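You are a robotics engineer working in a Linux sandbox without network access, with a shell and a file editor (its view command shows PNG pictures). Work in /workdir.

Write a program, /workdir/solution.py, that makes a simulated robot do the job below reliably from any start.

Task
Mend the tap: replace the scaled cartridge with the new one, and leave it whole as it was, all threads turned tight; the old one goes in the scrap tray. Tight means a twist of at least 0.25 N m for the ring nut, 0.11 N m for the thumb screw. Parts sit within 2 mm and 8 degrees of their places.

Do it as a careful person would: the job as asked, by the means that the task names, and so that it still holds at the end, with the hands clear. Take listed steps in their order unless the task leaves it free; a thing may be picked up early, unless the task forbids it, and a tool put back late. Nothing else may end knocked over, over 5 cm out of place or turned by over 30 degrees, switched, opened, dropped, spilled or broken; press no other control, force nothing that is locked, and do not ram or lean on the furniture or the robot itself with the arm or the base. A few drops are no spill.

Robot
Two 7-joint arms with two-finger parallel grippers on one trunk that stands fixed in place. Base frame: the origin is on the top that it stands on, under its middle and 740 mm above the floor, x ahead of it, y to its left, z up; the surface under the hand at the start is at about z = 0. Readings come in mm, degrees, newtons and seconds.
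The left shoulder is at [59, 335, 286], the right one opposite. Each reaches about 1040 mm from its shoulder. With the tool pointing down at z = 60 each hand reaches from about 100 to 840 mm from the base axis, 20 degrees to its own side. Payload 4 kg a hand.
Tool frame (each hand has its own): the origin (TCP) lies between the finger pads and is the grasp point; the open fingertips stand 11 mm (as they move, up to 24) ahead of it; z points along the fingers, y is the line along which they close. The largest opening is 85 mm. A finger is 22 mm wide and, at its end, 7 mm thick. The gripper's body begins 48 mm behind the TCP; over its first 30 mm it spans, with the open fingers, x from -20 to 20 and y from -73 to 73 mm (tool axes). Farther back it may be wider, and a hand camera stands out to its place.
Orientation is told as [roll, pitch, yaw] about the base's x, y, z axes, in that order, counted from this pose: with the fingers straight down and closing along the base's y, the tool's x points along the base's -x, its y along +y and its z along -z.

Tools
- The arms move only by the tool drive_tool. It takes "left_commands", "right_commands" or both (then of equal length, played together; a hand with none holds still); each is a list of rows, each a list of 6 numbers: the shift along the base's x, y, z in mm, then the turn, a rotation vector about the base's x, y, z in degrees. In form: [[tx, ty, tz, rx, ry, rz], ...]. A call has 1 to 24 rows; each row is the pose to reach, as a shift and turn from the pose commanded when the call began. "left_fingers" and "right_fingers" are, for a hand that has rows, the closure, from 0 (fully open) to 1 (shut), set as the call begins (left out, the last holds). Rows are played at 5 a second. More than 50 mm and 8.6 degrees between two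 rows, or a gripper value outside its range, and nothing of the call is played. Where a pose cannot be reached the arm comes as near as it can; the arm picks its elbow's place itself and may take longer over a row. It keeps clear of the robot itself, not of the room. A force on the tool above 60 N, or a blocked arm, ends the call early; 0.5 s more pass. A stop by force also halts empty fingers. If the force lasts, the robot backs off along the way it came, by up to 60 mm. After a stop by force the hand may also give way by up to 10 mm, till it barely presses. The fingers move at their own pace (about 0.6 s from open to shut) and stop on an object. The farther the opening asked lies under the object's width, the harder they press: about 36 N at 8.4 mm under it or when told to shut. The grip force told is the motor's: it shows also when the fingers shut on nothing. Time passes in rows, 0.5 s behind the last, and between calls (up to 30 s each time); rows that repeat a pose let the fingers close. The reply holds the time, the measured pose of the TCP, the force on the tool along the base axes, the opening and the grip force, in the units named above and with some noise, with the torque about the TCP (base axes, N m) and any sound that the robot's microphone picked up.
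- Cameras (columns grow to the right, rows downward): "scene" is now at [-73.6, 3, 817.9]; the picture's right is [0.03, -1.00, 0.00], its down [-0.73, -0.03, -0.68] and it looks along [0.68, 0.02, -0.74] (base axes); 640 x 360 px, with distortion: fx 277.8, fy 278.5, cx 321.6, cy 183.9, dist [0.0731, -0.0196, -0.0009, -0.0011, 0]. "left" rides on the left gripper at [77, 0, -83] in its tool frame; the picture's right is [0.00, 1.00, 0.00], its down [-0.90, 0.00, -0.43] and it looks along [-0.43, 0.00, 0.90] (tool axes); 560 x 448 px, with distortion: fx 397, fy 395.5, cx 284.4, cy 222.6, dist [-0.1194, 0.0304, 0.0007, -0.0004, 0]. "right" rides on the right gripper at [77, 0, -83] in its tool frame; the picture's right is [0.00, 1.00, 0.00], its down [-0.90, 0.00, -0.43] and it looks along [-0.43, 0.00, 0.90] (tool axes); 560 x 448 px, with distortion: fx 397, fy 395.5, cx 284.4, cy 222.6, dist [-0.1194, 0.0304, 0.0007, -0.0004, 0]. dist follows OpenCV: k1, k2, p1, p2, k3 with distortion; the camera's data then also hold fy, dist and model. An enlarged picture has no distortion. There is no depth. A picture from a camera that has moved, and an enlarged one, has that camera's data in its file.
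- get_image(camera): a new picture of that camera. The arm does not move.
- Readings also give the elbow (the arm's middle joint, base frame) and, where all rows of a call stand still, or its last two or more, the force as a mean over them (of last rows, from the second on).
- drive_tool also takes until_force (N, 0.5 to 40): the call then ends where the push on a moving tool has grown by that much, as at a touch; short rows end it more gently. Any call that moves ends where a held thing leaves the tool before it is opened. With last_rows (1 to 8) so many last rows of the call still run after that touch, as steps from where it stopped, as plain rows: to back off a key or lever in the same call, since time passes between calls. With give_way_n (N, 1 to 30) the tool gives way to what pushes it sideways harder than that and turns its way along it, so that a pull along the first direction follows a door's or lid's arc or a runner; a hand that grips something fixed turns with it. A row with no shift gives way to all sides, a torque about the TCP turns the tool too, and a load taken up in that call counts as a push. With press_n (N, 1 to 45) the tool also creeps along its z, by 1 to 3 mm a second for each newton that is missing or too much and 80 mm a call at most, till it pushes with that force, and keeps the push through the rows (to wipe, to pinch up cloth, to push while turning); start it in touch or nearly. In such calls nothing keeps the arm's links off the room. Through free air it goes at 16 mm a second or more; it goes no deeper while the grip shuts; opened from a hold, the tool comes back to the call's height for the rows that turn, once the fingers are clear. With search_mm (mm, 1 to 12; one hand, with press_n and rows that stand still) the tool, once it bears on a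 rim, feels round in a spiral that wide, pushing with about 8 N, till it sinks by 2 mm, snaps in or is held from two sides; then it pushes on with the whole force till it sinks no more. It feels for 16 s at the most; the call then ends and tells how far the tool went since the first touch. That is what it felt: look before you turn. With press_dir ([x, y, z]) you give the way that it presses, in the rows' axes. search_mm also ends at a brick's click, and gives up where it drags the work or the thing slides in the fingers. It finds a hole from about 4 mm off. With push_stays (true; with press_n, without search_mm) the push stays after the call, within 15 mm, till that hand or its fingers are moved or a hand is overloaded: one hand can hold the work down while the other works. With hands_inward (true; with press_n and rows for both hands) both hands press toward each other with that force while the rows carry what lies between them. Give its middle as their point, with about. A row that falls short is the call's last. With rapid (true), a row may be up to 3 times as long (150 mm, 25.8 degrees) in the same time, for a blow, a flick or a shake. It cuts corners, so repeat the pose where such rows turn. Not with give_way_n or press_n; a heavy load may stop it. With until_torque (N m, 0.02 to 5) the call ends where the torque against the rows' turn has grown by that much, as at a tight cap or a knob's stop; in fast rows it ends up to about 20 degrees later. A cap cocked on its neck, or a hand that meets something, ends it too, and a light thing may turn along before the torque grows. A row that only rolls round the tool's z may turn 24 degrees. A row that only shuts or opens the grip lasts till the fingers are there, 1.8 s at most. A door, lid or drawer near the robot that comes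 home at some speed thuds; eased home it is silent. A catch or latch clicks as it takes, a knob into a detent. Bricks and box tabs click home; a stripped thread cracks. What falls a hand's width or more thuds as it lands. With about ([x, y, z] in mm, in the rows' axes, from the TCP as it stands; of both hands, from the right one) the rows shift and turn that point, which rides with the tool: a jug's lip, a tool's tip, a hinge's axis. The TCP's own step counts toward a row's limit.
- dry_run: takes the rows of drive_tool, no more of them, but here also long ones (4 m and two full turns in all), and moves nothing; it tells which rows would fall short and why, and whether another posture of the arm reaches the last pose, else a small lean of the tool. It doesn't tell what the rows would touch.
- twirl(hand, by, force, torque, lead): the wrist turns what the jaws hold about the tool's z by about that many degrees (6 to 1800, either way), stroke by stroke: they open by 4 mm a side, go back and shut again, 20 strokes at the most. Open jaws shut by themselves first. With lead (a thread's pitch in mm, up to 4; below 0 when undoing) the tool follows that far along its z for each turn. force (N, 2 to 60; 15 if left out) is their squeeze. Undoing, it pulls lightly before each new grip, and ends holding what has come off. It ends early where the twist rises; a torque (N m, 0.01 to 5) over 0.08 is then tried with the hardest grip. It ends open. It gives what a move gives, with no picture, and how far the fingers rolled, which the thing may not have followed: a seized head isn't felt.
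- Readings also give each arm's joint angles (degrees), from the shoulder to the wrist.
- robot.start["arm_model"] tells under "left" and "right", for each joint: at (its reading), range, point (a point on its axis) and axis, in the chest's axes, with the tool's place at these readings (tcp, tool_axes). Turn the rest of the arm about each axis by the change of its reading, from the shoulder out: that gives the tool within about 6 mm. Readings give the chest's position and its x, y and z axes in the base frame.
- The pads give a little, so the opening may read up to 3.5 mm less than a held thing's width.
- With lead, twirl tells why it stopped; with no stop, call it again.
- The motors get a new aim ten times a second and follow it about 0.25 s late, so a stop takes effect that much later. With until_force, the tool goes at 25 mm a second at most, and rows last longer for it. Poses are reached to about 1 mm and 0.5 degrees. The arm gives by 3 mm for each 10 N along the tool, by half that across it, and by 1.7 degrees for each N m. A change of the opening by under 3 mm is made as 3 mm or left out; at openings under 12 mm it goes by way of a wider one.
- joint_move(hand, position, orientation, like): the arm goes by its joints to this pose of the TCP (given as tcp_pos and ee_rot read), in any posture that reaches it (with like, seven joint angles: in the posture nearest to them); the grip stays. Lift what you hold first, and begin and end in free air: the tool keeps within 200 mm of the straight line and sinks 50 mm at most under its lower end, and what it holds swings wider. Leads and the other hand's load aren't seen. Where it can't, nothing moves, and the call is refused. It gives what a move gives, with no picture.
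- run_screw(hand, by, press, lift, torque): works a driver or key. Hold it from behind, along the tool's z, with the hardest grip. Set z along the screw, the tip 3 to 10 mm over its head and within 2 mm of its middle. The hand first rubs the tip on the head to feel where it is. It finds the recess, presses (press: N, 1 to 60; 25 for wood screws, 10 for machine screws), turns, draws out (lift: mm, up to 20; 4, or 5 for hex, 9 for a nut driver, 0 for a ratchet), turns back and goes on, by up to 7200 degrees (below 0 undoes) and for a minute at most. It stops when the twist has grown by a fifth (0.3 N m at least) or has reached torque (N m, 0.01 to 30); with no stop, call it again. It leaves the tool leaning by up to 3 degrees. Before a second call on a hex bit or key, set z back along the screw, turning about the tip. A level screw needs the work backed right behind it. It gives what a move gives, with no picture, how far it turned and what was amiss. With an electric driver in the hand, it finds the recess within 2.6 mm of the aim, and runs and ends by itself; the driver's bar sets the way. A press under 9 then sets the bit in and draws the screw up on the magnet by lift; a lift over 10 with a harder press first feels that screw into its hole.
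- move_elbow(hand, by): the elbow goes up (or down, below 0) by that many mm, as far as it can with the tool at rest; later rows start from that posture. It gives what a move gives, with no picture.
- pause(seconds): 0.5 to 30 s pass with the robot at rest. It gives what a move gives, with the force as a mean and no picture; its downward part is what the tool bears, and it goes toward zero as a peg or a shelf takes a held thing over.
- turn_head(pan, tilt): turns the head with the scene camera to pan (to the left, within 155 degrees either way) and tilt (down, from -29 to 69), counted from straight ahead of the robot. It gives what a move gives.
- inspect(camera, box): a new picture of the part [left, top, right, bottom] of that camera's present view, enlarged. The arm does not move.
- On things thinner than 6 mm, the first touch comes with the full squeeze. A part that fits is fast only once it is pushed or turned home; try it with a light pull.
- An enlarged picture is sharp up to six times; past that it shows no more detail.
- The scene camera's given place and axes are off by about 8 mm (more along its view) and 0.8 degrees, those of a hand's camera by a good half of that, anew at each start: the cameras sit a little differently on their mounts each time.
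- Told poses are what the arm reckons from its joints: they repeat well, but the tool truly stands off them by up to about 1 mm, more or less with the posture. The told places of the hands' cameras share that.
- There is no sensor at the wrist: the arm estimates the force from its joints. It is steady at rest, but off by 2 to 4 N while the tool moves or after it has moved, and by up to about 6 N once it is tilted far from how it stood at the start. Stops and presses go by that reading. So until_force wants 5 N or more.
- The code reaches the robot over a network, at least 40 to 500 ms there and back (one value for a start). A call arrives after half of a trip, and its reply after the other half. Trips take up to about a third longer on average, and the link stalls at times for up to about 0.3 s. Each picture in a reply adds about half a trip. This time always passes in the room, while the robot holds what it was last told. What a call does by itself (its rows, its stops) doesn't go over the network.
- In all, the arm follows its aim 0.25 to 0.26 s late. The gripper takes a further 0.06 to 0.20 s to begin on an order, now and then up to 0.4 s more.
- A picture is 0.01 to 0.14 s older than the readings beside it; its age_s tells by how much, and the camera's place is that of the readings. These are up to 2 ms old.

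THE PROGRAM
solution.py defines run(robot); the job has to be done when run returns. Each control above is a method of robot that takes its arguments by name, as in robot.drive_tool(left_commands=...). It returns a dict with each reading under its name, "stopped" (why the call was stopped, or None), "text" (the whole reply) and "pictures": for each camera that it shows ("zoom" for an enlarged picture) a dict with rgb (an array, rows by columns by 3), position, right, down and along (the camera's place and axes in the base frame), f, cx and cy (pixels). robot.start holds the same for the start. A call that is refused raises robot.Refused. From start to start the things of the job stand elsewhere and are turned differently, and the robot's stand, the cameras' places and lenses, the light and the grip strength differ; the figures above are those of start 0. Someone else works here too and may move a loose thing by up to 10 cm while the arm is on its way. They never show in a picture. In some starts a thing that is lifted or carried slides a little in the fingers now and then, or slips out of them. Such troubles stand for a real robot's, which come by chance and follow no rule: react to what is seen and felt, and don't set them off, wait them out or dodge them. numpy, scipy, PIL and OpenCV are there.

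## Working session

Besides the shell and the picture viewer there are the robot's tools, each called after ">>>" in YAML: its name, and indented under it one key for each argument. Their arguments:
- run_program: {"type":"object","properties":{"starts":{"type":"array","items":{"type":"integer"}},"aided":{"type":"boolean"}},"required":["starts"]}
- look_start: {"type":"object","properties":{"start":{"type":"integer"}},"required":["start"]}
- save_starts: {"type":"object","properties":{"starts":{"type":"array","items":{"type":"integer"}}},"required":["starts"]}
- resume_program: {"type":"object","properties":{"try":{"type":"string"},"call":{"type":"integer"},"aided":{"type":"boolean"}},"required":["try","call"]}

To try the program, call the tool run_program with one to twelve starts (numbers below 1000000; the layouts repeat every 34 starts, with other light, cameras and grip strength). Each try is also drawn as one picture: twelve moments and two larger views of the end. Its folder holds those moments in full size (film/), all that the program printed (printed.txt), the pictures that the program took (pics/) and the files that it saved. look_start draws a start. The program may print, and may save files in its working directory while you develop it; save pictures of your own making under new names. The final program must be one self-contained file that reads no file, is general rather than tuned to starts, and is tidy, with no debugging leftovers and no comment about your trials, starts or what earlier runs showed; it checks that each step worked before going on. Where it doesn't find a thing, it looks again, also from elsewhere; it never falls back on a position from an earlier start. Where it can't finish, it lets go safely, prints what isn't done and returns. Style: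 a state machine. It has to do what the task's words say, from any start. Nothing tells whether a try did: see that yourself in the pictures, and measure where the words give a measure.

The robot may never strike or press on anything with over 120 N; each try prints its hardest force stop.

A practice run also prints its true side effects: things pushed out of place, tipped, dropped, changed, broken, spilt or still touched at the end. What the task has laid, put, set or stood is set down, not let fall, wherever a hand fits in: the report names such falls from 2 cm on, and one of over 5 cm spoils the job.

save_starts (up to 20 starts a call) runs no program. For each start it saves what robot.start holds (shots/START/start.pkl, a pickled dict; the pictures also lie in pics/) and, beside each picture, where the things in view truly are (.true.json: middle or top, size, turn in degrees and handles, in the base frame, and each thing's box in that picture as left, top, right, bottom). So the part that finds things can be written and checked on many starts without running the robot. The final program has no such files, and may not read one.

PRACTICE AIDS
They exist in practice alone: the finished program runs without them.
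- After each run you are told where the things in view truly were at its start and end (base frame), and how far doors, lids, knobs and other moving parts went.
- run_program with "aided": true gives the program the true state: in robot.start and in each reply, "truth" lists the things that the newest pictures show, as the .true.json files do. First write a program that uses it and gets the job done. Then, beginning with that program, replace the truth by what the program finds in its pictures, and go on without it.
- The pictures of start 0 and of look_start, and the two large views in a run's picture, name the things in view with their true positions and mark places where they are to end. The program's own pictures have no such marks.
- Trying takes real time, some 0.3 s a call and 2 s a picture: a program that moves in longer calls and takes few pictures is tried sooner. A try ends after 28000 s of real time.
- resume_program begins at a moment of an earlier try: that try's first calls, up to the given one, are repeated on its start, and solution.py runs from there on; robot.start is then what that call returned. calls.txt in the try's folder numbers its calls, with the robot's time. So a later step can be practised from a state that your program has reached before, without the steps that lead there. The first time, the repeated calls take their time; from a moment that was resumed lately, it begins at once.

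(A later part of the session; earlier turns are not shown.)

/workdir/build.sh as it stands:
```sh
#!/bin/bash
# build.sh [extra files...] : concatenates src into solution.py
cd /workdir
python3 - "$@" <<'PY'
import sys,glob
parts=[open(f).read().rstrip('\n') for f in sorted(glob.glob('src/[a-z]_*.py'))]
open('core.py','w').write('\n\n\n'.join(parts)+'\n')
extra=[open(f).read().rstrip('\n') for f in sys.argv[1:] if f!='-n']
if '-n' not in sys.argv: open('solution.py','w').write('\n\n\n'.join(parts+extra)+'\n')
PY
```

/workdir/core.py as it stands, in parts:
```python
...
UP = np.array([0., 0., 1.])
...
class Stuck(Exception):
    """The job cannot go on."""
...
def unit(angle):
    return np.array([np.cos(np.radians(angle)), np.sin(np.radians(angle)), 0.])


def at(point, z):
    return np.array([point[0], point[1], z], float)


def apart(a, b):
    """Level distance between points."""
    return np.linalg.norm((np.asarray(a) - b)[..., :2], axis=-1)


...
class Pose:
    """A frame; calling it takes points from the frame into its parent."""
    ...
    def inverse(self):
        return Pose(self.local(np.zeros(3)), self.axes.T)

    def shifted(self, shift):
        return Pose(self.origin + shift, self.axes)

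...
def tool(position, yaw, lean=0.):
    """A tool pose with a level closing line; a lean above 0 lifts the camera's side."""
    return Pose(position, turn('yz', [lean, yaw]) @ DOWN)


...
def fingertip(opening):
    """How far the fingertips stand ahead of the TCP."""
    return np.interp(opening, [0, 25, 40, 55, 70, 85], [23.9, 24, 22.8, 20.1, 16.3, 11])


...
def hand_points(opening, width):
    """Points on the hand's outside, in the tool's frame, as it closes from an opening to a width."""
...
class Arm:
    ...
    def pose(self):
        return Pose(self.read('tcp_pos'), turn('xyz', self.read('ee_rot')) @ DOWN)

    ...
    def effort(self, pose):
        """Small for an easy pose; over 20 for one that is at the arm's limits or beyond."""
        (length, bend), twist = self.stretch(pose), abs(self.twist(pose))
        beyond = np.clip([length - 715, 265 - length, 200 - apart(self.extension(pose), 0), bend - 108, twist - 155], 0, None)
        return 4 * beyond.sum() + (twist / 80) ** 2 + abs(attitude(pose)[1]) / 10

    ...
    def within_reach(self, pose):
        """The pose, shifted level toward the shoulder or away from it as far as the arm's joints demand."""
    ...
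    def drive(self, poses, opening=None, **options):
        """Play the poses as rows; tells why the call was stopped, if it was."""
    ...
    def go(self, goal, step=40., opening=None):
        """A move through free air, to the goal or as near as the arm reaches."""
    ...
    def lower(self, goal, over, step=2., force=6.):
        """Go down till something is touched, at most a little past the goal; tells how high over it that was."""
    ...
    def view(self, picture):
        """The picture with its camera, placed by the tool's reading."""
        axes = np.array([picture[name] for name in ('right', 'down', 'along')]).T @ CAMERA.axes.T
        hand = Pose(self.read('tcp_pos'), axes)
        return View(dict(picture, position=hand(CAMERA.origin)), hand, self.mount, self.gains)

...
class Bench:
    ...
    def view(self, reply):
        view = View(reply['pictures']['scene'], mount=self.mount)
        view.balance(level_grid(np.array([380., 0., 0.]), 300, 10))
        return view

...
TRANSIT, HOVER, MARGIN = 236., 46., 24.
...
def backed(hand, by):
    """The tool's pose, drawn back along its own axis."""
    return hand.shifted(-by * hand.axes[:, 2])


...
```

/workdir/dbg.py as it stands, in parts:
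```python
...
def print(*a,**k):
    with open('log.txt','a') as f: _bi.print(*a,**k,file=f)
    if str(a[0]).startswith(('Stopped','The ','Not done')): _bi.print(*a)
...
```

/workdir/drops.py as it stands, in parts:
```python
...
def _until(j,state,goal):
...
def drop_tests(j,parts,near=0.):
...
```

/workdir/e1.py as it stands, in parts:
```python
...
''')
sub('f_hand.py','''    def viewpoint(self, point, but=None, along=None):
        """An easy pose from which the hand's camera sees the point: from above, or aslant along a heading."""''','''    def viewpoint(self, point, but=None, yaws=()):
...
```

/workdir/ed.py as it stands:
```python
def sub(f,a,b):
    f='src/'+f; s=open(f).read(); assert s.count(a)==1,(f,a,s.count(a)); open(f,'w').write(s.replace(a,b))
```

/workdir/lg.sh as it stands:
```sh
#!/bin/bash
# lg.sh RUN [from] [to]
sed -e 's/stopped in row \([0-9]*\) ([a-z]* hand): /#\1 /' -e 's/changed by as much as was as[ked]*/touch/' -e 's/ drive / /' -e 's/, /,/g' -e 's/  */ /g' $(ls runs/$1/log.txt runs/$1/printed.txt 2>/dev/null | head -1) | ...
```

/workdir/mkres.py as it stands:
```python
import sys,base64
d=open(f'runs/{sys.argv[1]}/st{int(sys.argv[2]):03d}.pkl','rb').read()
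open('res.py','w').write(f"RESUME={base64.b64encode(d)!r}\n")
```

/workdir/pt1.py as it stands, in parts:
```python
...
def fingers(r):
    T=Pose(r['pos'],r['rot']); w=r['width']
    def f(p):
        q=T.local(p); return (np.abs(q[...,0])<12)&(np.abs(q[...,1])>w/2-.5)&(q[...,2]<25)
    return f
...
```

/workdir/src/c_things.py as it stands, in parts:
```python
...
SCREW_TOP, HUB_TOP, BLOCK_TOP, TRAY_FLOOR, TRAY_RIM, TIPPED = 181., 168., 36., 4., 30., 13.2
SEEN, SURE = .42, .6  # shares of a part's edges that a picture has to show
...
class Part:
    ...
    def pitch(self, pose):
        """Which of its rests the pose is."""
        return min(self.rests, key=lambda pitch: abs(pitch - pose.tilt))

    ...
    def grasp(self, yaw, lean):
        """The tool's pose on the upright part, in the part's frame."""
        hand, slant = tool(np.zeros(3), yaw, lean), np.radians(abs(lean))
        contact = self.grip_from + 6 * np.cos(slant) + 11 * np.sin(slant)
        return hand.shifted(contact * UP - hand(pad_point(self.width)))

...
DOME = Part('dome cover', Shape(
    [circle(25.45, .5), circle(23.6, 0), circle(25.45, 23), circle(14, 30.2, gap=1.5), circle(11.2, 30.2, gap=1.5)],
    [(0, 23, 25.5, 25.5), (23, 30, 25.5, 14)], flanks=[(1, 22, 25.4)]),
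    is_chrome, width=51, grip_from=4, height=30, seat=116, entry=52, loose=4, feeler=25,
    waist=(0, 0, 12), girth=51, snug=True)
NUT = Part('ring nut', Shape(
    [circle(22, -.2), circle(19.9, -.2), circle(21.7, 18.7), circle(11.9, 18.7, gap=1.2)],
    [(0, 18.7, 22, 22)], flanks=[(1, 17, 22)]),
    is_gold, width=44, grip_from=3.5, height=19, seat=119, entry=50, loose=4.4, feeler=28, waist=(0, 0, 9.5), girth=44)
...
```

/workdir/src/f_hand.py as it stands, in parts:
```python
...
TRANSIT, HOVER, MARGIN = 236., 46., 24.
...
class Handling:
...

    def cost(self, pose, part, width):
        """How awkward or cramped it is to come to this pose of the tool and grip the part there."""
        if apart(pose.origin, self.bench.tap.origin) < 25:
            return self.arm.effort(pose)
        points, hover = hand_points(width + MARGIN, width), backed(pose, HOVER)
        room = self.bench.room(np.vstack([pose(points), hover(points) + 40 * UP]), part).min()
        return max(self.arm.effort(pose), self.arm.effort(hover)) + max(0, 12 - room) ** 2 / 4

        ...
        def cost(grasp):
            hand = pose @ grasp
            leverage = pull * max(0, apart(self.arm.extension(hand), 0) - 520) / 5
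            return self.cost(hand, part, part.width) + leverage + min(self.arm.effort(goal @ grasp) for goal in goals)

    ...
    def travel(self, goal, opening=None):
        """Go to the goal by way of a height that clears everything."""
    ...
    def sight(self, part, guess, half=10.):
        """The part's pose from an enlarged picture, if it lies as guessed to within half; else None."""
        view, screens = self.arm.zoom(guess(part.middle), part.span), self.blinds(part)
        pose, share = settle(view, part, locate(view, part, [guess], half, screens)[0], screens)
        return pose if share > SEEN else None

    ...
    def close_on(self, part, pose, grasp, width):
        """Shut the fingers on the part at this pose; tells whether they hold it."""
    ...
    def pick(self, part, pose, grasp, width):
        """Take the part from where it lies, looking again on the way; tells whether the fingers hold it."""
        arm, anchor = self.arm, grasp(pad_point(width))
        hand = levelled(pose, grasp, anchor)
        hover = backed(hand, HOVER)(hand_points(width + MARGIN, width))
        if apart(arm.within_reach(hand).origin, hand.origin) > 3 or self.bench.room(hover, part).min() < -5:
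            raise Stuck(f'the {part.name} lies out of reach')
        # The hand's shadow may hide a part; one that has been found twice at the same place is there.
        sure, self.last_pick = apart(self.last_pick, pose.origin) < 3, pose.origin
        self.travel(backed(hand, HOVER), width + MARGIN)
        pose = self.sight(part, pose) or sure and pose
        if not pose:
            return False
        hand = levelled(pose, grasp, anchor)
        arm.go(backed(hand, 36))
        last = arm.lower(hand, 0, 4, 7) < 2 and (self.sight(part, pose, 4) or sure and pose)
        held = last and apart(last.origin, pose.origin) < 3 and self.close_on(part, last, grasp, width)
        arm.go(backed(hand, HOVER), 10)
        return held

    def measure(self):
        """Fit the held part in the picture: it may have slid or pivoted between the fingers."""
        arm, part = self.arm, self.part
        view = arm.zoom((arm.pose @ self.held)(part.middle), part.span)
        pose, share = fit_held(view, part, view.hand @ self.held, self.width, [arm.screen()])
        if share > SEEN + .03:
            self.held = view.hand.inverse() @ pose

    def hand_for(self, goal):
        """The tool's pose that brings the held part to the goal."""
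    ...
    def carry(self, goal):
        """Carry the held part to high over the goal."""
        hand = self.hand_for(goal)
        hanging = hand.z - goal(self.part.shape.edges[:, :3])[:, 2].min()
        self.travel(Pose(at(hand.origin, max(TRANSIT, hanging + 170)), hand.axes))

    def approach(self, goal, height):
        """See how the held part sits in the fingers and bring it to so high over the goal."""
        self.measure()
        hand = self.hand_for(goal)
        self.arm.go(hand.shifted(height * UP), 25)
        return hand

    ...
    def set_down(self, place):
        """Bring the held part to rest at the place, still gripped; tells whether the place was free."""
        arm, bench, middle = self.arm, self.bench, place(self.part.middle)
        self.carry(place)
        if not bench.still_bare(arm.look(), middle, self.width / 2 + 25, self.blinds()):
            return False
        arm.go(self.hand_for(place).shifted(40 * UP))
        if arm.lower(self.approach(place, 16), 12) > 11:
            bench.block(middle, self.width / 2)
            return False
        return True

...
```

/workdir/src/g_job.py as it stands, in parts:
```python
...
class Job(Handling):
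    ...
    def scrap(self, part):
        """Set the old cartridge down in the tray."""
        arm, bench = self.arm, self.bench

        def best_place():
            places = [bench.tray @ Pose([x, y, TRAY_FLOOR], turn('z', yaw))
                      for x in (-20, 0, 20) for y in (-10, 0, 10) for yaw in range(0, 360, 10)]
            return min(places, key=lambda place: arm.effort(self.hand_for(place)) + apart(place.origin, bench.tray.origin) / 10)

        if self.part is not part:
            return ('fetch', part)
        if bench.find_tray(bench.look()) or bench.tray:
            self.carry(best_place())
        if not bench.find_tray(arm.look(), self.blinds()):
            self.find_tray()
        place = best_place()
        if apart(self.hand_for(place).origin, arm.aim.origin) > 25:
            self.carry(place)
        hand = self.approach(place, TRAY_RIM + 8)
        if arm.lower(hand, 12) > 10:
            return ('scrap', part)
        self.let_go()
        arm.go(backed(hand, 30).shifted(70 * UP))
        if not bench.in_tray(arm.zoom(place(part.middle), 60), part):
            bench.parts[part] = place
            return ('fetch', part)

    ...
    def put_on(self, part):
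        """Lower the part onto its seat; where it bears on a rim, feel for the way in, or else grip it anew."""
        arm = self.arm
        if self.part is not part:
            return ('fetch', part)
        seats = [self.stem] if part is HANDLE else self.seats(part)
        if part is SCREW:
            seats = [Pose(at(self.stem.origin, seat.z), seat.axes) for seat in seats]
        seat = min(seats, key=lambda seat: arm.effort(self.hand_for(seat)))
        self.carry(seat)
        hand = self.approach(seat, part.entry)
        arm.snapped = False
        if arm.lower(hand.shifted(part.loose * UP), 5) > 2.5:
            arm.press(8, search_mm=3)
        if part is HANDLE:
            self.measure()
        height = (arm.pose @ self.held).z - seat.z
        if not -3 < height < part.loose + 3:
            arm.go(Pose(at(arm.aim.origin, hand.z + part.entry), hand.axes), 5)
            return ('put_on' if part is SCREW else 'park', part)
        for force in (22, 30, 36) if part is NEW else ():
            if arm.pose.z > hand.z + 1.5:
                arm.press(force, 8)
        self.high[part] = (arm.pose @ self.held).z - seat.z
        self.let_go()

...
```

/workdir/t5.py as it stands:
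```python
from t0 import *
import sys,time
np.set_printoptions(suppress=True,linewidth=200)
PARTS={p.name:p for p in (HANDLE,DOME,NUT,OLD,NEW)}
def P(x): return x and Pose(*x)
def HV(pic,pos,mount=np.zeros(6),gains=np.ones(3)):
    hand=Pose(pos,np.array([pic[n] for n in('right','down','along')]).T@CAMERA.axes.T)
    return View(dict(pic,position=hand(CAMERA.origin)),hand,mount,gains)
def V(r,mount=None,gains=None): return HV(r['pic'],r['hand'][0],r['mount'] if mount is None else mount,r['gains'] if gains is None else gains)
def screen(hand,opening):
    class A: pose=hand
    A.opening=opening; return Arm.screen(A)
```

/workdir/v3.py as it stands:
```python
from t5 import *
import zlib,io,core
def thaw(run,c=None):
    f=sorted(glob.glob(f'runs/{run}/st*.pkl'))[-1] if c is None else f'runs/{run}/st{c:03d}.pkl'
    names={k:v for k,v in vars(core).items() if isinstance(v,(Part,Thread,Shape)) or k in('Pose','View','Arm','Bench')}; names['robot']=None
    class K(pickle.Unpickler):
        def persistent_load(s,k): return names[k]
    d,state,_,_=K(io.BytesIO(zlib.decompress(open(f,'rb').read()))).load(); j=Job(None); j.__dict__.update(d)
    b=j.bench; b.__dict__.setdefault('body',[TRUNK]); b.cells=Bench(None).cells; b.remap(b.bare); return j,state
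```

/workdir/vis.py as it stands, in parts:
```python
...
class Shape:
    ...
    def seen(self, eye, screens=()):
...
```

```bash
cd /workdir && ./build.sh -n && cat > w8.py <<'E'
from v3 import *
j,_=thaw('031_start8',226); b=j.bench
b.parts.pop(DOME); pose=Pose([648.3,-57.8,.6]); part=DOME
print(b.parts.keys().__len__(), {p.name:q.origin.round() for p,q in b.parts.items()})
for m in (24,10):
    print('margin',m); print('     ',*(f'{l:9d}' for l in range(-30,51,10)))
    for yaw in range(0,360,20):
        row=[]
        for lean in range(-30,51,10):
            h=pose@part.grasp(yaw,lean); pts=hand_points(51+m,51); hover=backed(h,HOVER)
            room=b.room(np.vstack([h(pts),hover(pts)+40*UP]),part).min(); room2=b.room(np.vstack([backed(h,k)(pts) for k in (0,15,30,46)]),part).min()
            row.append(f'{room:3.0f}{room2:3.0f}{min(99,max(j.arm.effort(h),j.arm.effort(hover))):3.0f}')
        print(f'{yaw:4d} ',*row)
E
python3 w8.py
```

```text
2 {'handle': array([ 661., -150.,    1.]), 'ring nut': array([ 406., -151.,    1.])}
margin 24
            -30       -20       -10         0        10        20        30        40        50
   0  -14-14  6 -14-14  6 -14-14  5 -14-14  4 -14-14 14 -14-14 99 -14-14 99 -14-14 99 -14-14 99
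  20  -14-14 82 -12-14 83 -11-13 85 -14-14 85 -14-14 99 -15-15 99 -16-16 99 -17-17 99 -16-16 99
  40  -14-14 27 -14-14 33 -13-14 39 -13-13 44 -12-12 55 -14-14 99 -13-13 99 -14-14 99 -14-14 99
  60  -14-14  6 -14-14  5 -14-14  4 -14-14  3 -13-14  4 -15-15 99 -15-16 99 -14-15 99 -16-16 99
  80  -13-14  5 -14-14  4 -14-14  3 -14-14  2 -13-14  4 -14-14 73 -15-15 99 -18-18 99 -19-19 99
 100  -13-13  4 -14-14  3 -13-14  3 -14-14  2 -14-14  3 -15-15  4 -18-18 25 -17-21 99 -20-21 99
 120  -11-11  4 -11-11  3 -11-11  2 -13-13  1 -13-14  2 -17-18  3 -17-22  5 -23-23  6 -22-22  7
 140  -10-10 99 -10-10  4  -9 -9  2 -10-10  1 -13-13  2 -13-13  3 -20-22  4 -20-24  5 -22-24  6
 160  -14-14 99 -12-12 99 -11-13  1 -14-14  0 -14-14  1 -15-15  2 -19-20  4 -19-19  5 -19-20  6
 180  -14-14 99 -14-14 99 -14-14  1 -14-14  0 -14-14  1 -14-14  2 -14-14  3 -14-14  4 -14-14  5
 200  -16-16 99 -15-15 99 -14-14 14 -14-14  0 -11-13  1 -12-14  2 -14-14  3 -14-14  4 -14-14  5
 220  -13-13 99 -14-14 99 -12-12  6 -13-13  0 -13-14  1 -14-14  2 -14-14  3 -14-14  4 -13-14  5
 240  -15-16 99 -15-15 99 -13-14  1 -14-14  0 -14-14  1 -14-14  2 -14-14  3 -14-14  4 -13-14  6
 260  -15-15 99 -14-14 70 -13-14  1 -14-14  0 -14-14  2 -14-14  3 -13-14  4 -13-13  5 -13-14  6
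 280  -18-18 24 -15-15  3 -14-14  2 -14-14  1 -13-14  2 -14-14  3 -13-13  4 -12-12  5 -12-12  7
 300  -17-22  4 -21-23  3 -23-23  2 -20-20  1 -15-15  3 -11-11  4 -11-11  5 -11-11  6 -10-10 73
 320  -20-22  5 -17-17  4 -18-18  3 -10-10  2 -16-16  3 -10-10  6 -10-10 99 -10-10 99  -9 -9 99
 340  -19-20  5 -15-15  5 -14-14  4 -14-14  3 -11-13  4 -12-12 99 -14-14 99 -14-14 99 -14-14 99
margin 10
            -30       -20       -10         0        10        20        30        40        50
   0  -12-14  6 -11-12  6 -11-11  5  -7 -7  4  -7 -7 14  -7 -7 99  -7 -7 99  -7 -7 99  -7 -7 99
  20  -13-14 82 -12-14 83 -12-12 85 -10-10 85  -9 -9 99 -10-10 99 -10-10 99 -10-10 99 -10-12 99
  40  -14-14 27 -13-14 33 -13-13 39 -13-13 44  -9-11 55 -12-12 99  -8 -8 99  -8 -9 99 -10-13 99
  60  -14-14  6 -14-14  5 -14-14  4 -12-12  3 -14-14  4 -15-15 99 -15-15 99 -13-14 99 -15-15 99
  80  -11-11  5 -12-12  4 -14-14  3 -13-13  2 -14-14  4 -14-14 73 -15-15 99 -17-17 99 -16-16 99
 100  -11-11  4 -12-13  3 -11-11  3 -12-12  2 -11-11  3 -15-15  4 -18-18 25 -17-21 99 -20-21 99
 120   -5 -5  4  -5 -5  3 -10-10  2  -9 -9  1 -13-14  2 -17-18  3 -17-22  5 -23-23  6 -22-22  7
 140   -5 -5 99  -4 -4  4  -4 -4  2  -5 -5  1 -13-13  2 -12-13  3 -20-22  4 -20-24  5 -22-24  6
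 160   -7 -7 99  -7 -7 99  -8 -8  1  -9 -9  0  -9 -9  1 -10-14  2 -19-20  4 -20-20  5 -21-21  6
 180   -7 -7 99  -7 -7 99  -7 -7  1  -7 -7  0 -11-11  1 -11-12  2 -12-14  3 -12-12  4 -12-14  5
 200  -10-10 99 -10-10 99  -9 -9 14 -10-10  0 -12-12  1 -12-14  2 -13-14  3 -13-14  4 -14-14  5
 220   -8 -8 99 -12-12 99  -9-11  6 -13-13  0 -13-13  1 -13-14  2 -14-14  3 -14-14  4 -14-14  5
 240  -15-15 99 -15-15 99 -14-14  1 -12-12  0 -14-14  1 -14-14  2 -14-14  3 -13-14  4 -14-14  6
 260  -15-15 99 -14-14 70 -14-14  1 -13-13  0 -14-14  2 -12-12  3 -11-11  4 -11-11  5 -10-10  6
 280  -18-18 24 -15-15  3 -12-12  2 -12-12  1 -13-14  2 -12-13  3 -11-11  4  -8 -8  5  -5 -5  7
 300  -17-22  4 -21-23  3 -23-23  2 -20-20  1 -15-15  3  -5 -5  4  -5 -5  5  -5 -5  6  -4 -4 73
 320  -20-22  5 -17-17  4 -18-18  3 -10-10  2 -16-16  3  -4 -4  6  -5 -5 99  -4 -4 99  -4 -4 99
 340  -19-20  5 -10-14  5 -11-11  4  -9 -9  3  -8 -9  4  -7 -7 99  -7 -7 99  -7 -7 99  -7 -7 99
```

```bash
cd /workdir && cp -r src src_041 && python3 - <<'E'
from ed import sub
sub('f_hand.py','''    def cost(self, pose, part, width):
        """How awkward or cramped it is to come to this pose of the tool and grip the part there."""
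        if apart(pose.origin, self.bench.tap.origin) < 25:
            return self.arm.effort(pose)
        points, hover = hand_points(width + MARGIN, width), backed(pose, HOVER)
''','''    def cost(self, pose, part, width, margin=MARGIN):
        """How awkward or cramped it is to come to this pose of the tool and grip the part there."""
        if apart(pose.origin, self.bench.tap.origin) < 25:
            return self.arm.effort(pose)
        points, hover = hand_points(width + margin, width), backed(pose, HOVER)
''')
sub('f_hand.py','''        hover = backed(hand, HOVER)(hand_points(width + MARGIN, width))
        if apart(arm.within_reach(hand).origin, hand.origin) > 3 or self.bench.room(hover, part).min() < -5:
            raise Stuck(f'the {part.name} lies out of reach')
''','''        if not self.accessible(hand, part, width + MARGIN):
            return self.drag_clear(part, pose)
''')
sub('f_hand.py','''        last = arm.lower(hand, 0, 4, 7) < 2 and (self.sight(part, pose, 4) or sure and pose)
        held = last and apart(last.origin, pose.origin) < 3 and self.close_on(part, last, grasp, width)
        arm.go(backed(hand, HOVER), 10)
        return held
''','''        blocked = arm.lower(hand, 0, 4, 7) > 2
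        last = not blocked and (self.sight(part, pose, 4) or sure and pose)
        held = last and apart(last.origin, pose.origin) < 3 and self.close_on(part, last, grasp, width)
        arm.go(backed(hand, HOVER), 10)
        return self.drag_clear(part, pose) if blocked and sure else held

    def accessible(self, hand, part, opening):
        """Whether the arm reaches this pose of the tool, and the hand has room on its way there."""
        hover = backed(hand, HOVER)(hand_points(opening, opening))
        return apart(self.arm.within_reach(hand).origin, hand.origin) < 3 and self.bench.room(hover, part).min() > -5

    def drag_clear(self, part, pose):
        """Draw a part that lies too close to something into the open, with the fingertips on its top."""
        arm, bench, middle = self.arm, self.bench, pose(part.waist)
        top = at(middle, pose(part.shape.edges[:, :3])[:, 2].max())
        opening = part.feeler * (part in (DOME, NUT) and part.pitch(pose) != 90)
        hands = [backed(tool(top, yaw, lean), fingertip(opening)) for yaw in range(0, 360, 15) for lean in (-20, 0, 20, 40)]
        hand = min(hands, key=lambda hand: self.cost(hand, part, opening, 0))
        if not self.accessible(hand, part, opening):
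            raise Stuck(f'the {part.name} lies out of reach')

        def freedom(path):
            ends = hand.shifted(path[-1])
            return np.minimum(bench.room(middle + path, part), 70).mean() - self.cost(ends, part, opening, 0)

        path = max((np.outer(range(0, 61, 4), unit(way)) for way in range(0, 360, 15)), key=freedom)
        self.travel(backed(hand, HOVER), opening)
        arm.go(backed(hand, 20))
        if arm.lower(hand, 8, 2, 5) < 10:
            arm.drive([arm.aim.shifted(shift) for shift in path], press_n=5, press_dir=[0, 0, -1], give_way_n=15)
        arm.go(backed(arm.aim, HOVER), 10)
''')
E
./lg.sh 041_start8 "" "INJECT dome" | grep "sight" | tail -3
cat > exp.py <<'E'
def EXPERIMENT(j):
    j.arm.aim=j.arm.pose; j.bench.parts[DOME]=Pose([633,-34,.6]); j.bench.parts[NUT]=Pose([NX,NY,.6])
    n=_until(j,('fetch',DOME),('fetch',DOME)); _bi.print('ok',n); _until(j,('park',DOME),('park',DOME))
    drop_tests(j,[DOME,NUT,DOME,NUT,DOME,DOME],near=1)
E
```

```text
 sight [405.7,-119.9,0.8] y-0.0 t0.0 [0.78] true [406.0,-119.0,10.0] y12.0 t0
 sight [510.2,-195.3,0.6] y0.0 t0.0 [0.66] true [510.0,-195.0,15.0] y0.0 t0
 sight [510.6,-195.2,0.6] y0.0 t0.0 [0.71] true [510.0,-195.0,15.0] y0.0 t0
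```

```bash
cd /workdir && sed -i 's/NX,NY/405.7,-119.9/' exp.py && python3 mkres.py 031_start8 226 && ./build.sh dbg.py res.py drops.py exp.py && sed -n 346,351p runs/041_start8/calls.txt | cut -c1-100
```

```text
346 760.7 s drive_tool
347 762.0 s drive_tool
348 763.8 s drive_tool
349 765.5 s drive_tool
350 766.9 s move_elbow
351 768.2 s move_elbow
```

>>> resume_program:
  try: "041_start8"
  call: 123
  aided: true

```text
start 8: the program ran to its end; ended at 1229 s after 282 calls; force stops 0; side effects: mt dome on the floor; picture: runs/042_start8/film.png
truly, at the start (base frame, mm): new cartridge middle [492.0, -90.0, 36.0], turned -67.0 degrees; mixer handle middle [600.0, -3.0, 162.0], turned 0.0 degrees; dome cover middle [600.0, 30.0, 131.0], turned 0.0 degrees; thumb screw middle [600.0, 30.0, 169.0], turned 0.0 degrees; scrap top [890.0, 0.0, 4.0], turned 0.0 degrees; cartridge holder middle [385.0, 0.0, 9.0], turned 0.0 degrees; tap leaflet middle [565.0, 298.0, 133.0], turned 12.0 degrees
truly, at the end (base frame, mm): new cartridge middle [492.0, -90.0, 36.0], turned -67.0 degrees; mixer handle middle [644.0, -178.0, 13.0], turned -30.0 degrees; ring nut middle [600.0, 30.0, 128.0], turned 0.0 degrees; dome cover middle [41.0, 4.0, -715.0], turned 50.0 degrees; thumb screw middle [660.0, -149.0, 20.0], turned 70.0 degrees; scaled cartridge middle [600.0, 30.0, 129.0], turned 0.0 degrees; scrap top [890.0, 0.0, 4.0], turned 0.0 degrees; tap leaflet middle [565.0, 298.0, 133.0], turned 12.0 degrees
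ok 1
['dome c FAIL c459 the dome cover is nowhere to be seen', 'ring n FAIL c503 the arm did not get through (out of reach)']
detours: []
```

```bash
cd /workdir && ./lg.sh 042_start8 | grep -v "identify.*None\|strays" | tail -12 | cut -c1-170; ./lg.sh 042_start8 | grep -A3 INJECT
```

```text
 locate ring nut [669.7,67.9,0.6] y0.0 t0.0 0.11
 locate ring nut [111.7,-4.1,0.6] y0.0 t0.0 0.0
 locate ring nut [111.7,-523.7,0.6] y0.0 t0.0 0.0
 locate ring nut [411.7,-523.7,0.6] y0.0 t0.0 -0.0
 locate ring nut [951.7,-19.9,0.6] y0.0 t0.0 0.03
 locate ring nut [627.1,75.5,0.6] y0.0 t0.0 0.27
 [1216] p[107.0,202.0,235.6] r[0.1,-0.1,-91.7] F[0.6,-0.5,-0.8] w85.2 OUT OF REACH
 UNTANGLE [83.0,32.0,-3.0,58.0,1.0,91.0,2.0]
 [1223] p[63.1,215.2,339.4] r[-0.2,-0.1,-73.8] F[0.9,0.1,0.0] w85.2 OUT OF REACH
 [1224] p[43.9,221.2,325.5] r[0.2,-0.2,-65.8] F[1.1,1.2,-0.3] w85.2 OUT OF REACH
FAIL the arm did not get through (out of reach)
END {'new cartridge': '[492.0,-90.0,36.0] y-67.0 t0','mixer handle': '[660.8,-149.0,13.0] y-30.0 t0','ring nut': '[600.0,30.0,128.0] y0.0 t0','dome cover': '[41.0,4.0,-71
 INJECT dome cover [561.1,1.9,214.7] y14.3 t33.9
 [399] p[557.0,-42.3,235.7] r[-0.1,33.9,-142.0] F[0.0,1.1,1.1] w85.2 heard: thud,thud 
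== recover the dome cover c270 t399
 [401] p[557.0,-42.5,235.7] r[-0.1,33.9,-142.0] F[0.0,1.1,1.3] w75.1 heard: thud,thud 
```

>>> resume_program:
  try: "041_start8"
  call: 349
  aided: true

```text
start 8: the program crashed; ended at 1037 s after 149 calls; force stops 0; side effects: mt dome is still touched; picture: runs/043_start8/film.png
truly, at the start (base frame, mm): new cartridge middle [492.0, -90.0, 36.0], turned -67.0 degrees; mixer handle middle [600.0, -3.0, 162.0], turned 0.0 degrees; dome cover middle [600.0, 30.0, 131.0], turned 0.0 degrees; thumb screw middle [600.0, 30.0, 169.0], turned 0.0 degrees; scrap top [890.0, 0.0, 4.0], turned 0.0 degrees; cartridge holder middle [385.0, 0.0, 9.0], turned 0.0 degrees; tap leaflet middle [565.0, 298.0, 133.0], turned 12.0 degrees
truly, at the end (base frame, mm): new cartridge middle [601.0, 31.0, 129.0], turned 0.0 degrees; mixer handle middle [644.0, -178.0, 13.0], turned -30.0 degrees; ring nut middle [406.0, -119.0, 10.0], turned 12.0 degrees; dome cover middle [348.0, 90.0, 29.0], turned -8.0 degrees; thumb screw middle [660.0, -150.0, 20.0], turned 70.0 degrees; scaled cartridge middle [893.0, 11.0, 39.0], turned -15.0 degrees; cartridge holder middle [385.0, 0.0, 9.0], turned 0.0 degrees; tap leaflet middle [565.0, 298.0, 133.0], turned 12.0 degrees
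ok 3
Traceback (most recent call last):
  File "solution.py", line 1796, in run
    EXPERIMENT(j) if EXPERIMENT else j.run()
    ~~~~~~~~~~^^^
  File "solution.py", line 1845, in EXPERIMENT
    n=_until(j,('fetch',DOME),('fetch',DOME)); _bi.print('ok',n); _until(j,('park',DOME),('park',DOME))
                                                                  ~~~~~~^^^^^^^^^^^^^^^^^^^^^^^^^^^^^^^
  File "solution.py", line 1820, in _until
    if n[state]>TRIES: raise Stuck('tries '+label(state))
                       ^^^^^^^^^^^^^^^^^^^^^^^^^^^^^^^^^^
<run_path>.Stuck: tries park the dome cover
```

```bash
cd /workdir && ./lg.sh 043_start8 | grep -v "identify.*None\|strays\|locate" | head -48 | cut -c1-170
```

```text
== fetch the dome cover c226 t766
 [774] p[652.7,-45.4,235.9] r[-0.2,4.0,-174.4] F[1.0,0.0,1.0] w85.2 OUT OF REACH
 [774] p[651.8,-45.3,242.6] r[-0.2,4.0,-174.4] F[0.0,-0.1,0.0] w85.2 OUT OF REACH
 UNTANGLE [28.0,49.0,6.0,25.0,-3.0,103.0,-19.0]
 identify [649.0,-58.0,1.0] [648.1,-57.6,0.6] y0.0 t0.0 [0.72,0.25,0.33] true [648.0,-57.0,15.0] y-65.0 t0
 sight [653.2,-50.9,0.6] y0.0 t0.0 [0.46] true [648.0,-57.0,15.0] y-65.0 t0
 [806] p[648.1,-64.7,95.6] r[3.5,-5.5,129.8] F[3.0,-1.0,2.2] w83.6 #3 touch 
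 [807] p[648.2,-64.2,97.4] r[-0.3,-5.4,130.1] F[3.1,0.1,0.9] w83.6 #3 touch 
== fetch the dome cover c245 t808
 identify [648.0,-58.0,1.0] [648.7,-57.5,0.6] y0.0 t0.0 [0.72,0.27,0.29] true [648.0,-57.0,15.0] y-65.0 t0
 sight None [0.34] true [648.0,-57.0,15.0] y-65.0 t0
 [834] p[642.8,-69.9,93.8] r[3.2,-5.8,129.9] F[3.4,1.4,3.9] w82.5 #3 touch 
 [835] p[644.2,-68.5,95.9] r[0.2,-5.7,130.3] F[1.9,1.3,2.6] w82.8 #3 touch 
 [847] p[656.1,-64.7,53.6] r[-0.1,-20.1,135.1] F[-0.1,0.0,-0.6] w25.2 #14 touch 
 [851] 5 p[640.4,-123.4,45.9] r[-0.2,-19.9,135.0] F[0.5,2.0,2.3] w25.2 
== fetch the dome cover c265 t853
 identify [631.0,-81.0,1.0] [631.4,-81.4,0.6] y0.0 t0.0 [0.73,0.18,0.25] true [631.0,-81.0,15.0] y-69.0 t0
 sight [630.8,-81.5,0.6] y0.0 t0.0 [0.72] true [631.0,-81.0,15.0] y-69.0 t0
 sight [631.1,-81.4,0.6] y0.0 t0.0 [0.83] true [631.0,-81.0,15.0] y-69.0 t0
 close True 50.8 33.6 [-230.0,-10.1] ([2.16,0.0,25.71],[50.0,-9.9,180.0])
== park the dome cover c279 t883
 held [2.16,0.0,25.71] [50.0,-9.9,180.0] => [510.0,-195.7,40.1] y0.0 t0.2 [0.07,0.15] true [512.0,-197.0,52.0] y-68.0 t53
 [895] p[512.4,-197.2,42.4] r[0.2,-10.0,130.0] F[0.4,0.2,-0.1] w50.0 #3 touch 
 [896] p[511.7,-197.3,42.4] r[-0.1,-9.6,130.1] F[0.4,0.1,-0.6] w50.0 #3 touch 
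== park the dome cover c287 t896
 held [2.16,0.0,25.71] [50.0,-9.9,180.0] => [570.1,-300.3,40.4] y0.1 t0.2 [0.06,0.15] true [572.0,-302.0,53.0] y-68.0 t53
 [907] p[572.7,-302.1,42.1] r[-0.1,-10.1,130.1] F[-0.2,1.6,-0.3] w50.0 #3 touch 
 [909] p[572.4,-302.1,42.1] r[0.0,-10.1,130.1] F[-1.0,1.5,-0.6] w50.0 #3 touch 
== park the dome cover c295 t909
 held [2.16,0.0,25.71] [50.0,-9.9,180.0] => [690.6,-300.5,40.7] y-0.3 t0.2 [0.05,0.15] true [692.0,-302.0,53.0] y-68.0 t54
 [920] p[691.7,-302.3,42.0] r[0.0,-9.7,129.7] F[-0.3,1.3,0.7] w50.0 #4 touch 
 [922] p[691.5,-302.3,42.0] r[0.0,-9.7,129.7] F[-0.1,1.4,1.1] w50.0 #4 touch 
== park the dome cover c303 t922
 held [2.16,0.0,25.71] [50.0,-9.9,180.0] => [405.5,-240.5,40.1] y0.1 t0.1 [0.05,0.14] true [407.0,-242.0,53.0] y-68.0 t53
 [934] p[406.3,-242.2,41.8] r[0.2,-9.9,130.1] F[0.4,0.5,1.3] w50.0 #3 touch 
 [935] p[406.4,-242.1,41.8] r[0.2,-9.9,130.1] F[0.3,0.5,0.5] w50.0 #3 touch 
== park the dome cover c311 t935
 held [2.16,0.0,25.71] [50.0,-9.9,180.0] => [465.1,-345.6,40.6] y0.1 t0.2 [0.05,0.14] true [467.0,-347.0,53.0] y-68.0 t53
 [946] p[467.5,-347.4,42.0] r[-0.1,-9.9,130.1] F[-0.1,-1.1,0.9] w50.0 #3 touch 
 [947] p[467.5,-347.4,42.0] r[-0.1,-9.9,130.1] F[0.2,-1.1,1.1] w50.0 #3 touch 
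== park the dome cover c319 t947
 held [2.16,0.0,25.71] [50.0,-9.9,180.0] => [285.3,-75.7,40.6] y29.8 t0.4 [0.05,0.16] true [288.0,-76.0,54.0] y-38.0 t53
 [959] p[287.2,-76.2,41.8] r[-0.1,-10.0,159.8] F[-0.2,-1.4,0.0] w50.0 #3 touch 
 [960] p[287.2,-76.1,41.8] r[-0.1,-10.0,159.8] F[-0.2,-1.2,-0.2] w50.0 #2 touch 
== park the dome cover c327 t960
 held [2.16,0.0,25.71] [50.0,-9.9,180.0] => [270.6,44.2,39.9] y60.0 t0.1 [0.04,0.33] true [273.0,45.0,53.0] y-8.0 t53
 [971] p[272.8,44.9,41.6] r[0.2,-9.9,-170.1] F[0.4,0.0,0.1] w50.0 #3 touch 
 [973] p[272.9,45.0,41.6] r[0.1,-9.8,-170.1] F[0.3,0.3,-0.1] w50.0 #3 touch 
```

View /workdir/runs/043_start8/film.png

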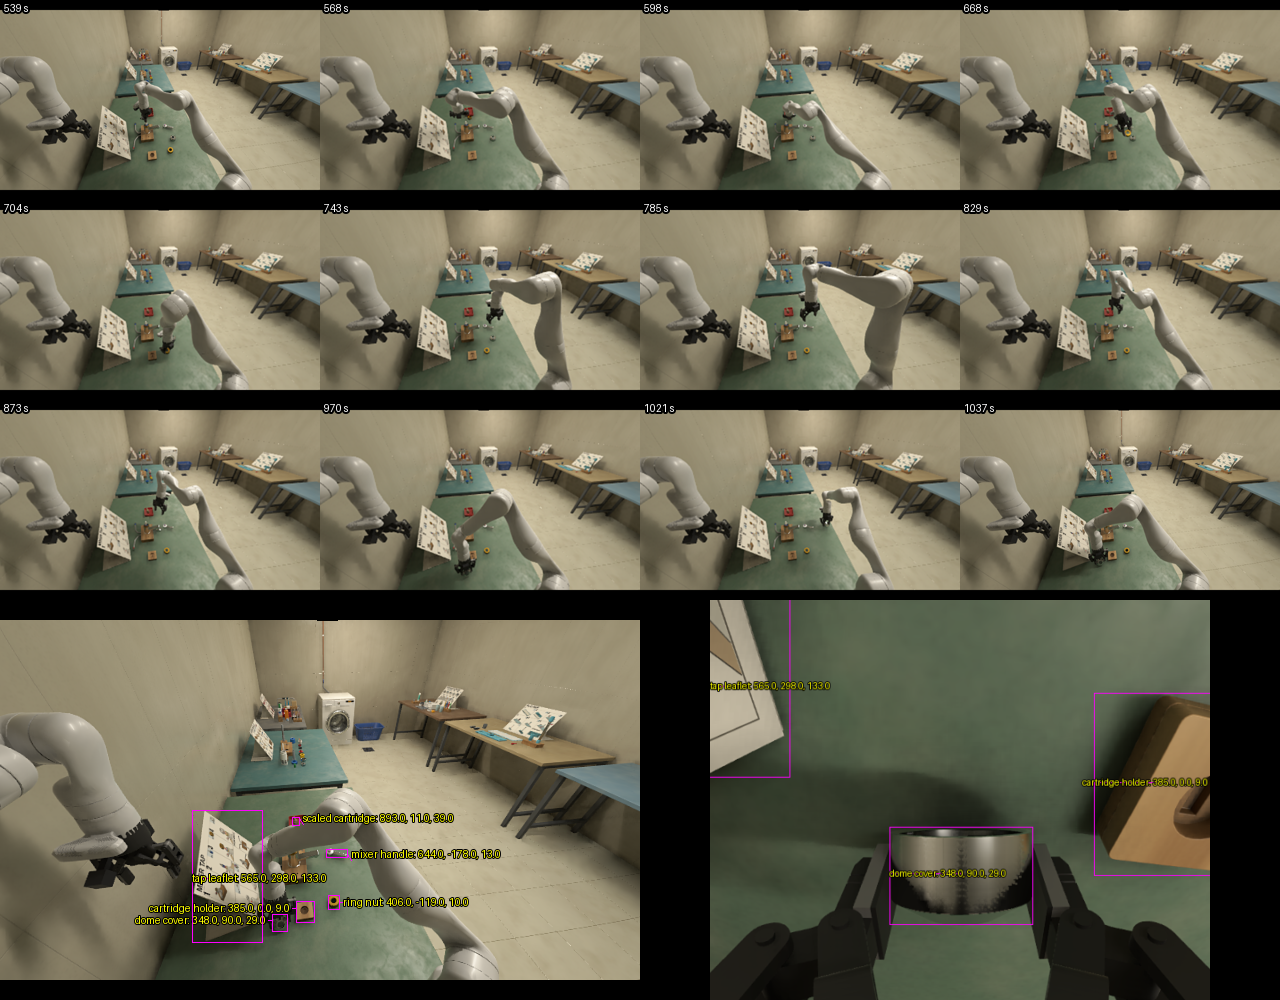

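```bash
cd /workdir && python3 - <<'E'
from ed import sub
sub('f_hand.py','''        if not self.accessible(hand, part, width + MARGIN):
            return self.drag_clear(part, pose)
        # The hand's shadow may hide a part; one that has been found twice at the same place is there.
        sure, self.last_pick = apart(self.last_pick, pose.origin) < 3, pose.origin
''','''        # The hand's shadow may hide a part; one that has been found twice at the same place is there.
        sure, self.last_pick = apart(self.last_pick, pose.origin) < 3, pose.origin
        swept = np.vstack([hand(hand_points(width + MARGIN, width)), pose(part.shape.edges[:, :3]) + 45 * UP])
        if not sure and self.bench.room(swept, part).min() < -3 and self.drag_clear(part, pose):
            return False
        if not self.accessible(hand, part, width + MARGIN):
            raise Stuck(f'the {part.name} lies out of reach')
''')
sub('f_hand.py','''        return self.drag_clear(part, pose) if blocked and sure else held
''','''        if blocked and sure:
            self.drag_clear(part, pose)
        return held
''')
sub('f_hand.py','''        """Draw a part that lies too close to something into the open, with the fingertips on its top."""''',
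'''        """Draw a part away from what is too close, with the fingertips on its top; tells whether they get there."""''')
sub('f_hand.py','''        if not self.accessible(hand, part, opening):
            raise Stuck(f'the {part.name} lies out of reach')
''','''        if not self.accessible(hand, part, opening):
            return False
''')
sub('f_hand.py','''        arm.go(backed(arm.aim, HOVER), 10)

    def measure(self):
        """Fit the held part in the picture: it may have slid or pivoted between the fingers."""''','''        arm.go(backed(arm.aim, HOVER), 10)
        return True

    def measure(self):
        """Fit the held part in the picture, as it may have slid or pivoted between the fingers; tells whether it is seen."""''')
sub('f_hand.py','''            self.held = view.hand.inverse() @ pose
''','''            self.held = view.hand.inverse() @ pose
        return share > SEEN + .03
''')
sub('f_hand.py','''        """See how the held part sits in the fingers and bring it to so high over the goal."""
        self.measure()
''','''        """Bring the held part to so high over the goal; tells the tool's pose for the goal itself."""
''')
sub('f_hand.py','''        if arm.lower(self.approach(place, 16), 12) > 11:
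''','''        seen = self.measure()
        if arm.lower(self.approach(place, 16 if seen else 36), 12) > 11 and seen:
''')
sub('g_job.py','''        hand = self.approach(place, TRAY_RIM + 8)
        if arm.lower(hand, 12) > 10:
''','''        seen = self.measure()
        hand = self.approach(place, TRAY_RIM + 8)
        if arm.lower(hand, 12) > 10 and seen:
''')
sub('g_job.py','''        self.carry(seat)
        hand = self.approach(seat, part.entry)
''','''        self.carry(seat)
        self.measure()
        hand = self.approach(seat, part.entry)
''')
E
grep -n "approach(" src/*.py; ./build.sh dbg.py res.py drops.py exp.py
```

```text
src/f_hand.py:248:    def approach(self, goal, height):
src/f_hand.py:290:        if arm.lower(self.approach(place, 16 if seen else 36), 12) > 11 and seen:
src/g_job.py:209:        hand = self.approach(place, TRAY_RIM + 8)
src/g_job.py:253:        hand = self.approach(seat, part.entry)
```

>>> resume_program:
  try: "041_start8"
  call: 349
  aided: true

```text
start 8: the program ran to its end; ended at 1377 s after 252 calls; force stops 0; side effects: mt nut on the floor; mt nut was dropped, not set down; picture: runs/044_start8/film.png
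truly, at the start (base frame, mm): new cartridge middle [492.0, -90.0, 36.0], turned -67.0 degrees; mixer handle middle [600.0, -3.0, 162.0], turned 0.0 degrees; dome cover middle [600.0, 30.0, 131.0], turned 0.0 degrees; thumb screw middle [600.0, 30.0, 169.0], turned 0.0 degrees; scrap top [890.0, 0.0, 4.0], turned 0.0 degrees; cartridge holder middle [385.0, 0.0, 9.0], turned 0.0 degrees; tap leaflet middle [565.0, 298.0, 133.0], turned 12.0 degrees
truly, at the end (base frame, mm): new cartridge middle [600.0, 30.0, 129.0], turned 0.0 degrees; mixer handle middle [644.0, -178.0, 13.0], turned -30.0 degrees; ring nut middle [703.0, -639.0, -730.0], turned -121.0 degrees; dome cover middle [594.0, 23.0, 146.0], turned -38.0 degrees; thumb screw middle [660.0, -150.0, 20.0], turned 70.0 degrees; scaled cartridge middle [893.0, 11.0, 39.0], turned -15.0 degrees; scrap top [898.0, 0.0, 4.0], turned 1.0 degrees; tap leaflet middle [565.0, 298.0, 133.0], turned 12.0 degrees
ok 2
['dome c FAIL c338 the dome cover lies out of reach', 'ring n ok 6 103s', 'ring n FAIL c473 the ring nut is nowhere to be seen']
detours: []
```

```bash
cd /workdir && ./lg.sh 044_start8 | grep -v "identify.*None\|strays\|locate\|#" | head -48 | cut -c1-150
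```

```text
== fetch the dome cover c226 t766
 [773] p[653.1,-44.6,235.8] r[0.1,3.6,-174.0] F[0.8,0.0,1.2] w85.2 OUT OF REACH
 [775] p[652.7,-44.6,243.9] r[0.1,3.6,-173.6] F[-0.2,-0.1,0.2] w85.2 OUT OF REACH
 UNTANGLE [27.0,49.0,5.0,25.0,-3.0,103.0,-18.0]
 identify [649.0,-58.0,1.0] [648.1,-57.5,0.6] y0.0 t0.0 [0.73,0.23,0.33] true [648.0,-57.0,15.0] y-65.0 t0
 [814] 5 p[640.4,-123.0,45.4] r[0.1,-20.1,134.8] F[1.0,1.2,-0.3] w24.8 
== fetch the dome cover c244 t816
 identify [636.0,-75.0,1.0] [636.9,-76.0,0.6] y0.0 t0.0 [0.72,0.21,0.21] true [636.0,-75.0,15.0] y-67.0 t0
 sight [636.8,-76.3,0.6] y0.0 t0.0 [0.68] true [636.0,-75.0,15.0] y-67.0 t0
 sight [636.7,-76.1,0.6] y0.0 t0.0 [0.77] true [636.0,-75.0,15.0] y-67.0 t0
 close True 50.3 33.4 [-219.9,-9.9] ([1.93,0.0,26.56],[39.9,-9.9,180.0])
== park the dome cover c258 t845
 held [2.2,0.08,26.6] [39.9,-10.1,179.9] => [510.5,-195.2,40.1] y-0.1 t0.8 [0.64,0.64] true [510.0,-194.0,55.0] y-67.0 t0
 sight [510.1,-195.3,0.6] y-0.0 t0.0 [0.68] true [510.0,-195.0,15.0] y-67.0 t0
== fetch the dome cover c268 t862
 identify [510.0,-195.0,1.0] [509.5,-195.6,0.6] y0.0 t0.0 [0.62,0.18,0.3] true [510.0,-195.0,15.0] y-67.0 t0
 sight [510.0,-195.5,0.6] y0.0 t0.0 [0.63] true [510.0,-195.0,15.0] y-67.0 t0
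 sight [510.2,-195.3,0.6] y0.0 t0.0 [0.71] true [510.0,-195.0,15.0] y-67.0 t0
 close True 50.8 33.9 [-159.8,0.2] ([0.34,-0.0,24.1],[-19.8,0.1,-180.0])
 INJECT dome cover [593.9,18.7,216.5] y-14.0 t34.0
== recover the dome cover c284 t893
== fetch the dome cover c285 t895
 identify [658.0,119.0,1.0] [656.9,108.8,25.7] y-117.5 t82.5 [0.11,0.34,0.13,0.14,0.52,0.21] true [595.0,25.0,147.0] y-42.0 t34
 identify [706.0,148.0,1.0] [679.7,167.6,29.5] y-101.9 t99.1 [0.05,0.25,0.06,0.08,0.48,0.12] true [595.0,25.0,147.0] y-42.0 t34
 identify [681.0,153.0,1.0] [678.3,169.6,26.9] y-85.9 t92.0 [0.06,0.47,0.06,0.09,0.47,0.1] true [595.0,25.0,147.0] y-42.0 t34
 sight None [0.39] true [595.0,25.0,147.0] y-42.0 t34
== fetch the dome cover c306 t970
 identify [571.0,29.0,37.0] [592.2,34.3,69.7] y179.6 t163.3 [0.38,0.27,0.43,0.46,0.25,0.53] true [595.0,25.0,147.0] y-42.0 t34
 identify [660.0,110.0,1.0] [650.3,84.4,25.8] y-90.1 t89.3 [0.14,0.44,0.21,0.16,0.48,0.23] true [595.0,25.0,147.0] y-42.0 t34
 identify [650.0,99.0,1.0] [645.3,84.5,25.8] y-89.9 t89.2 [0.13,0.46,0.15,0.17,0.43,0.26] true [595.0,25.0,147.0] y-42.0 t34
FAIL the dome cover lies out of reach
== fetch the ring nut c340 t1119
 identify [406.0,-120.0,1.0] [405.9,-120.0,0.8] y0.0 t0.0 [0.8,0.26,0.5] true [406.0,-119.0,10.0] y12.0 t0
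 sight [406.1,-120.2,0.8] y0.0 t0.0 [0.79] true [406.0,-119.0,10.0] y12.0 t0
 sight [406.0,-120.0,0.8] y0.0 t0.0 [0.82] true [406.0,-119.0,10.0] y12.0 t0
 close True 44.0 33.7 [-150.2,0.1] ([0.33,0.0,25.9],[-30.2,0.0,180.0])
 INJECT ring nut [579.7,10.6,215.2] y-48.7 t36.0
 [1149] p[508.7,13.1,236.1] r[0.2,36.0,167.0] F[0.0,0.4,2.0] w85.2 heard: thud 
== recover the ring nut c356 t1149
== fetch the ring nut c357 t1151
 identify [537.0,29.0,37.0] [550.8,24.5,55.2] y179.9 t179.0 [0.3,0.46,0.71] true [550.0,25.0,46.0] y-82.0 t180
 sight [550.6,24.6,55.6] y164.8 t179.8 [0.78] true [550.0,25.0,46.0] y-82.0 t180
 sight [550.8,24.4,55.7] y164.8 t179.8 [0.87] true [550.0,25.0,46.0] y-82.0 t180
 close True 44.0 34.0 [-15.0,-31.8] ([-2.94,-0.0,10.7],[0.1,31.9,-0.0])
== stand up the ring nut c372 t1176
 held [-2.7,-0.03,10.74] [0.1,32.1,-0.0] => [525.4,-190.1,62.9] y-64.4 t89.8 [0.78,0.79] true [525.0,-180.0,63.0] y-180.0 t90
 sight [522.6,-186.8,23.7] y89.7 t93.0 [0.82] true [522.0,-178.0,22.0] y-178.0 t94
 close True 43.5 33.9 [-90.0,-35.1] ([-11.29,0.0,22.94],[-179.7,57.9,180.0])
```

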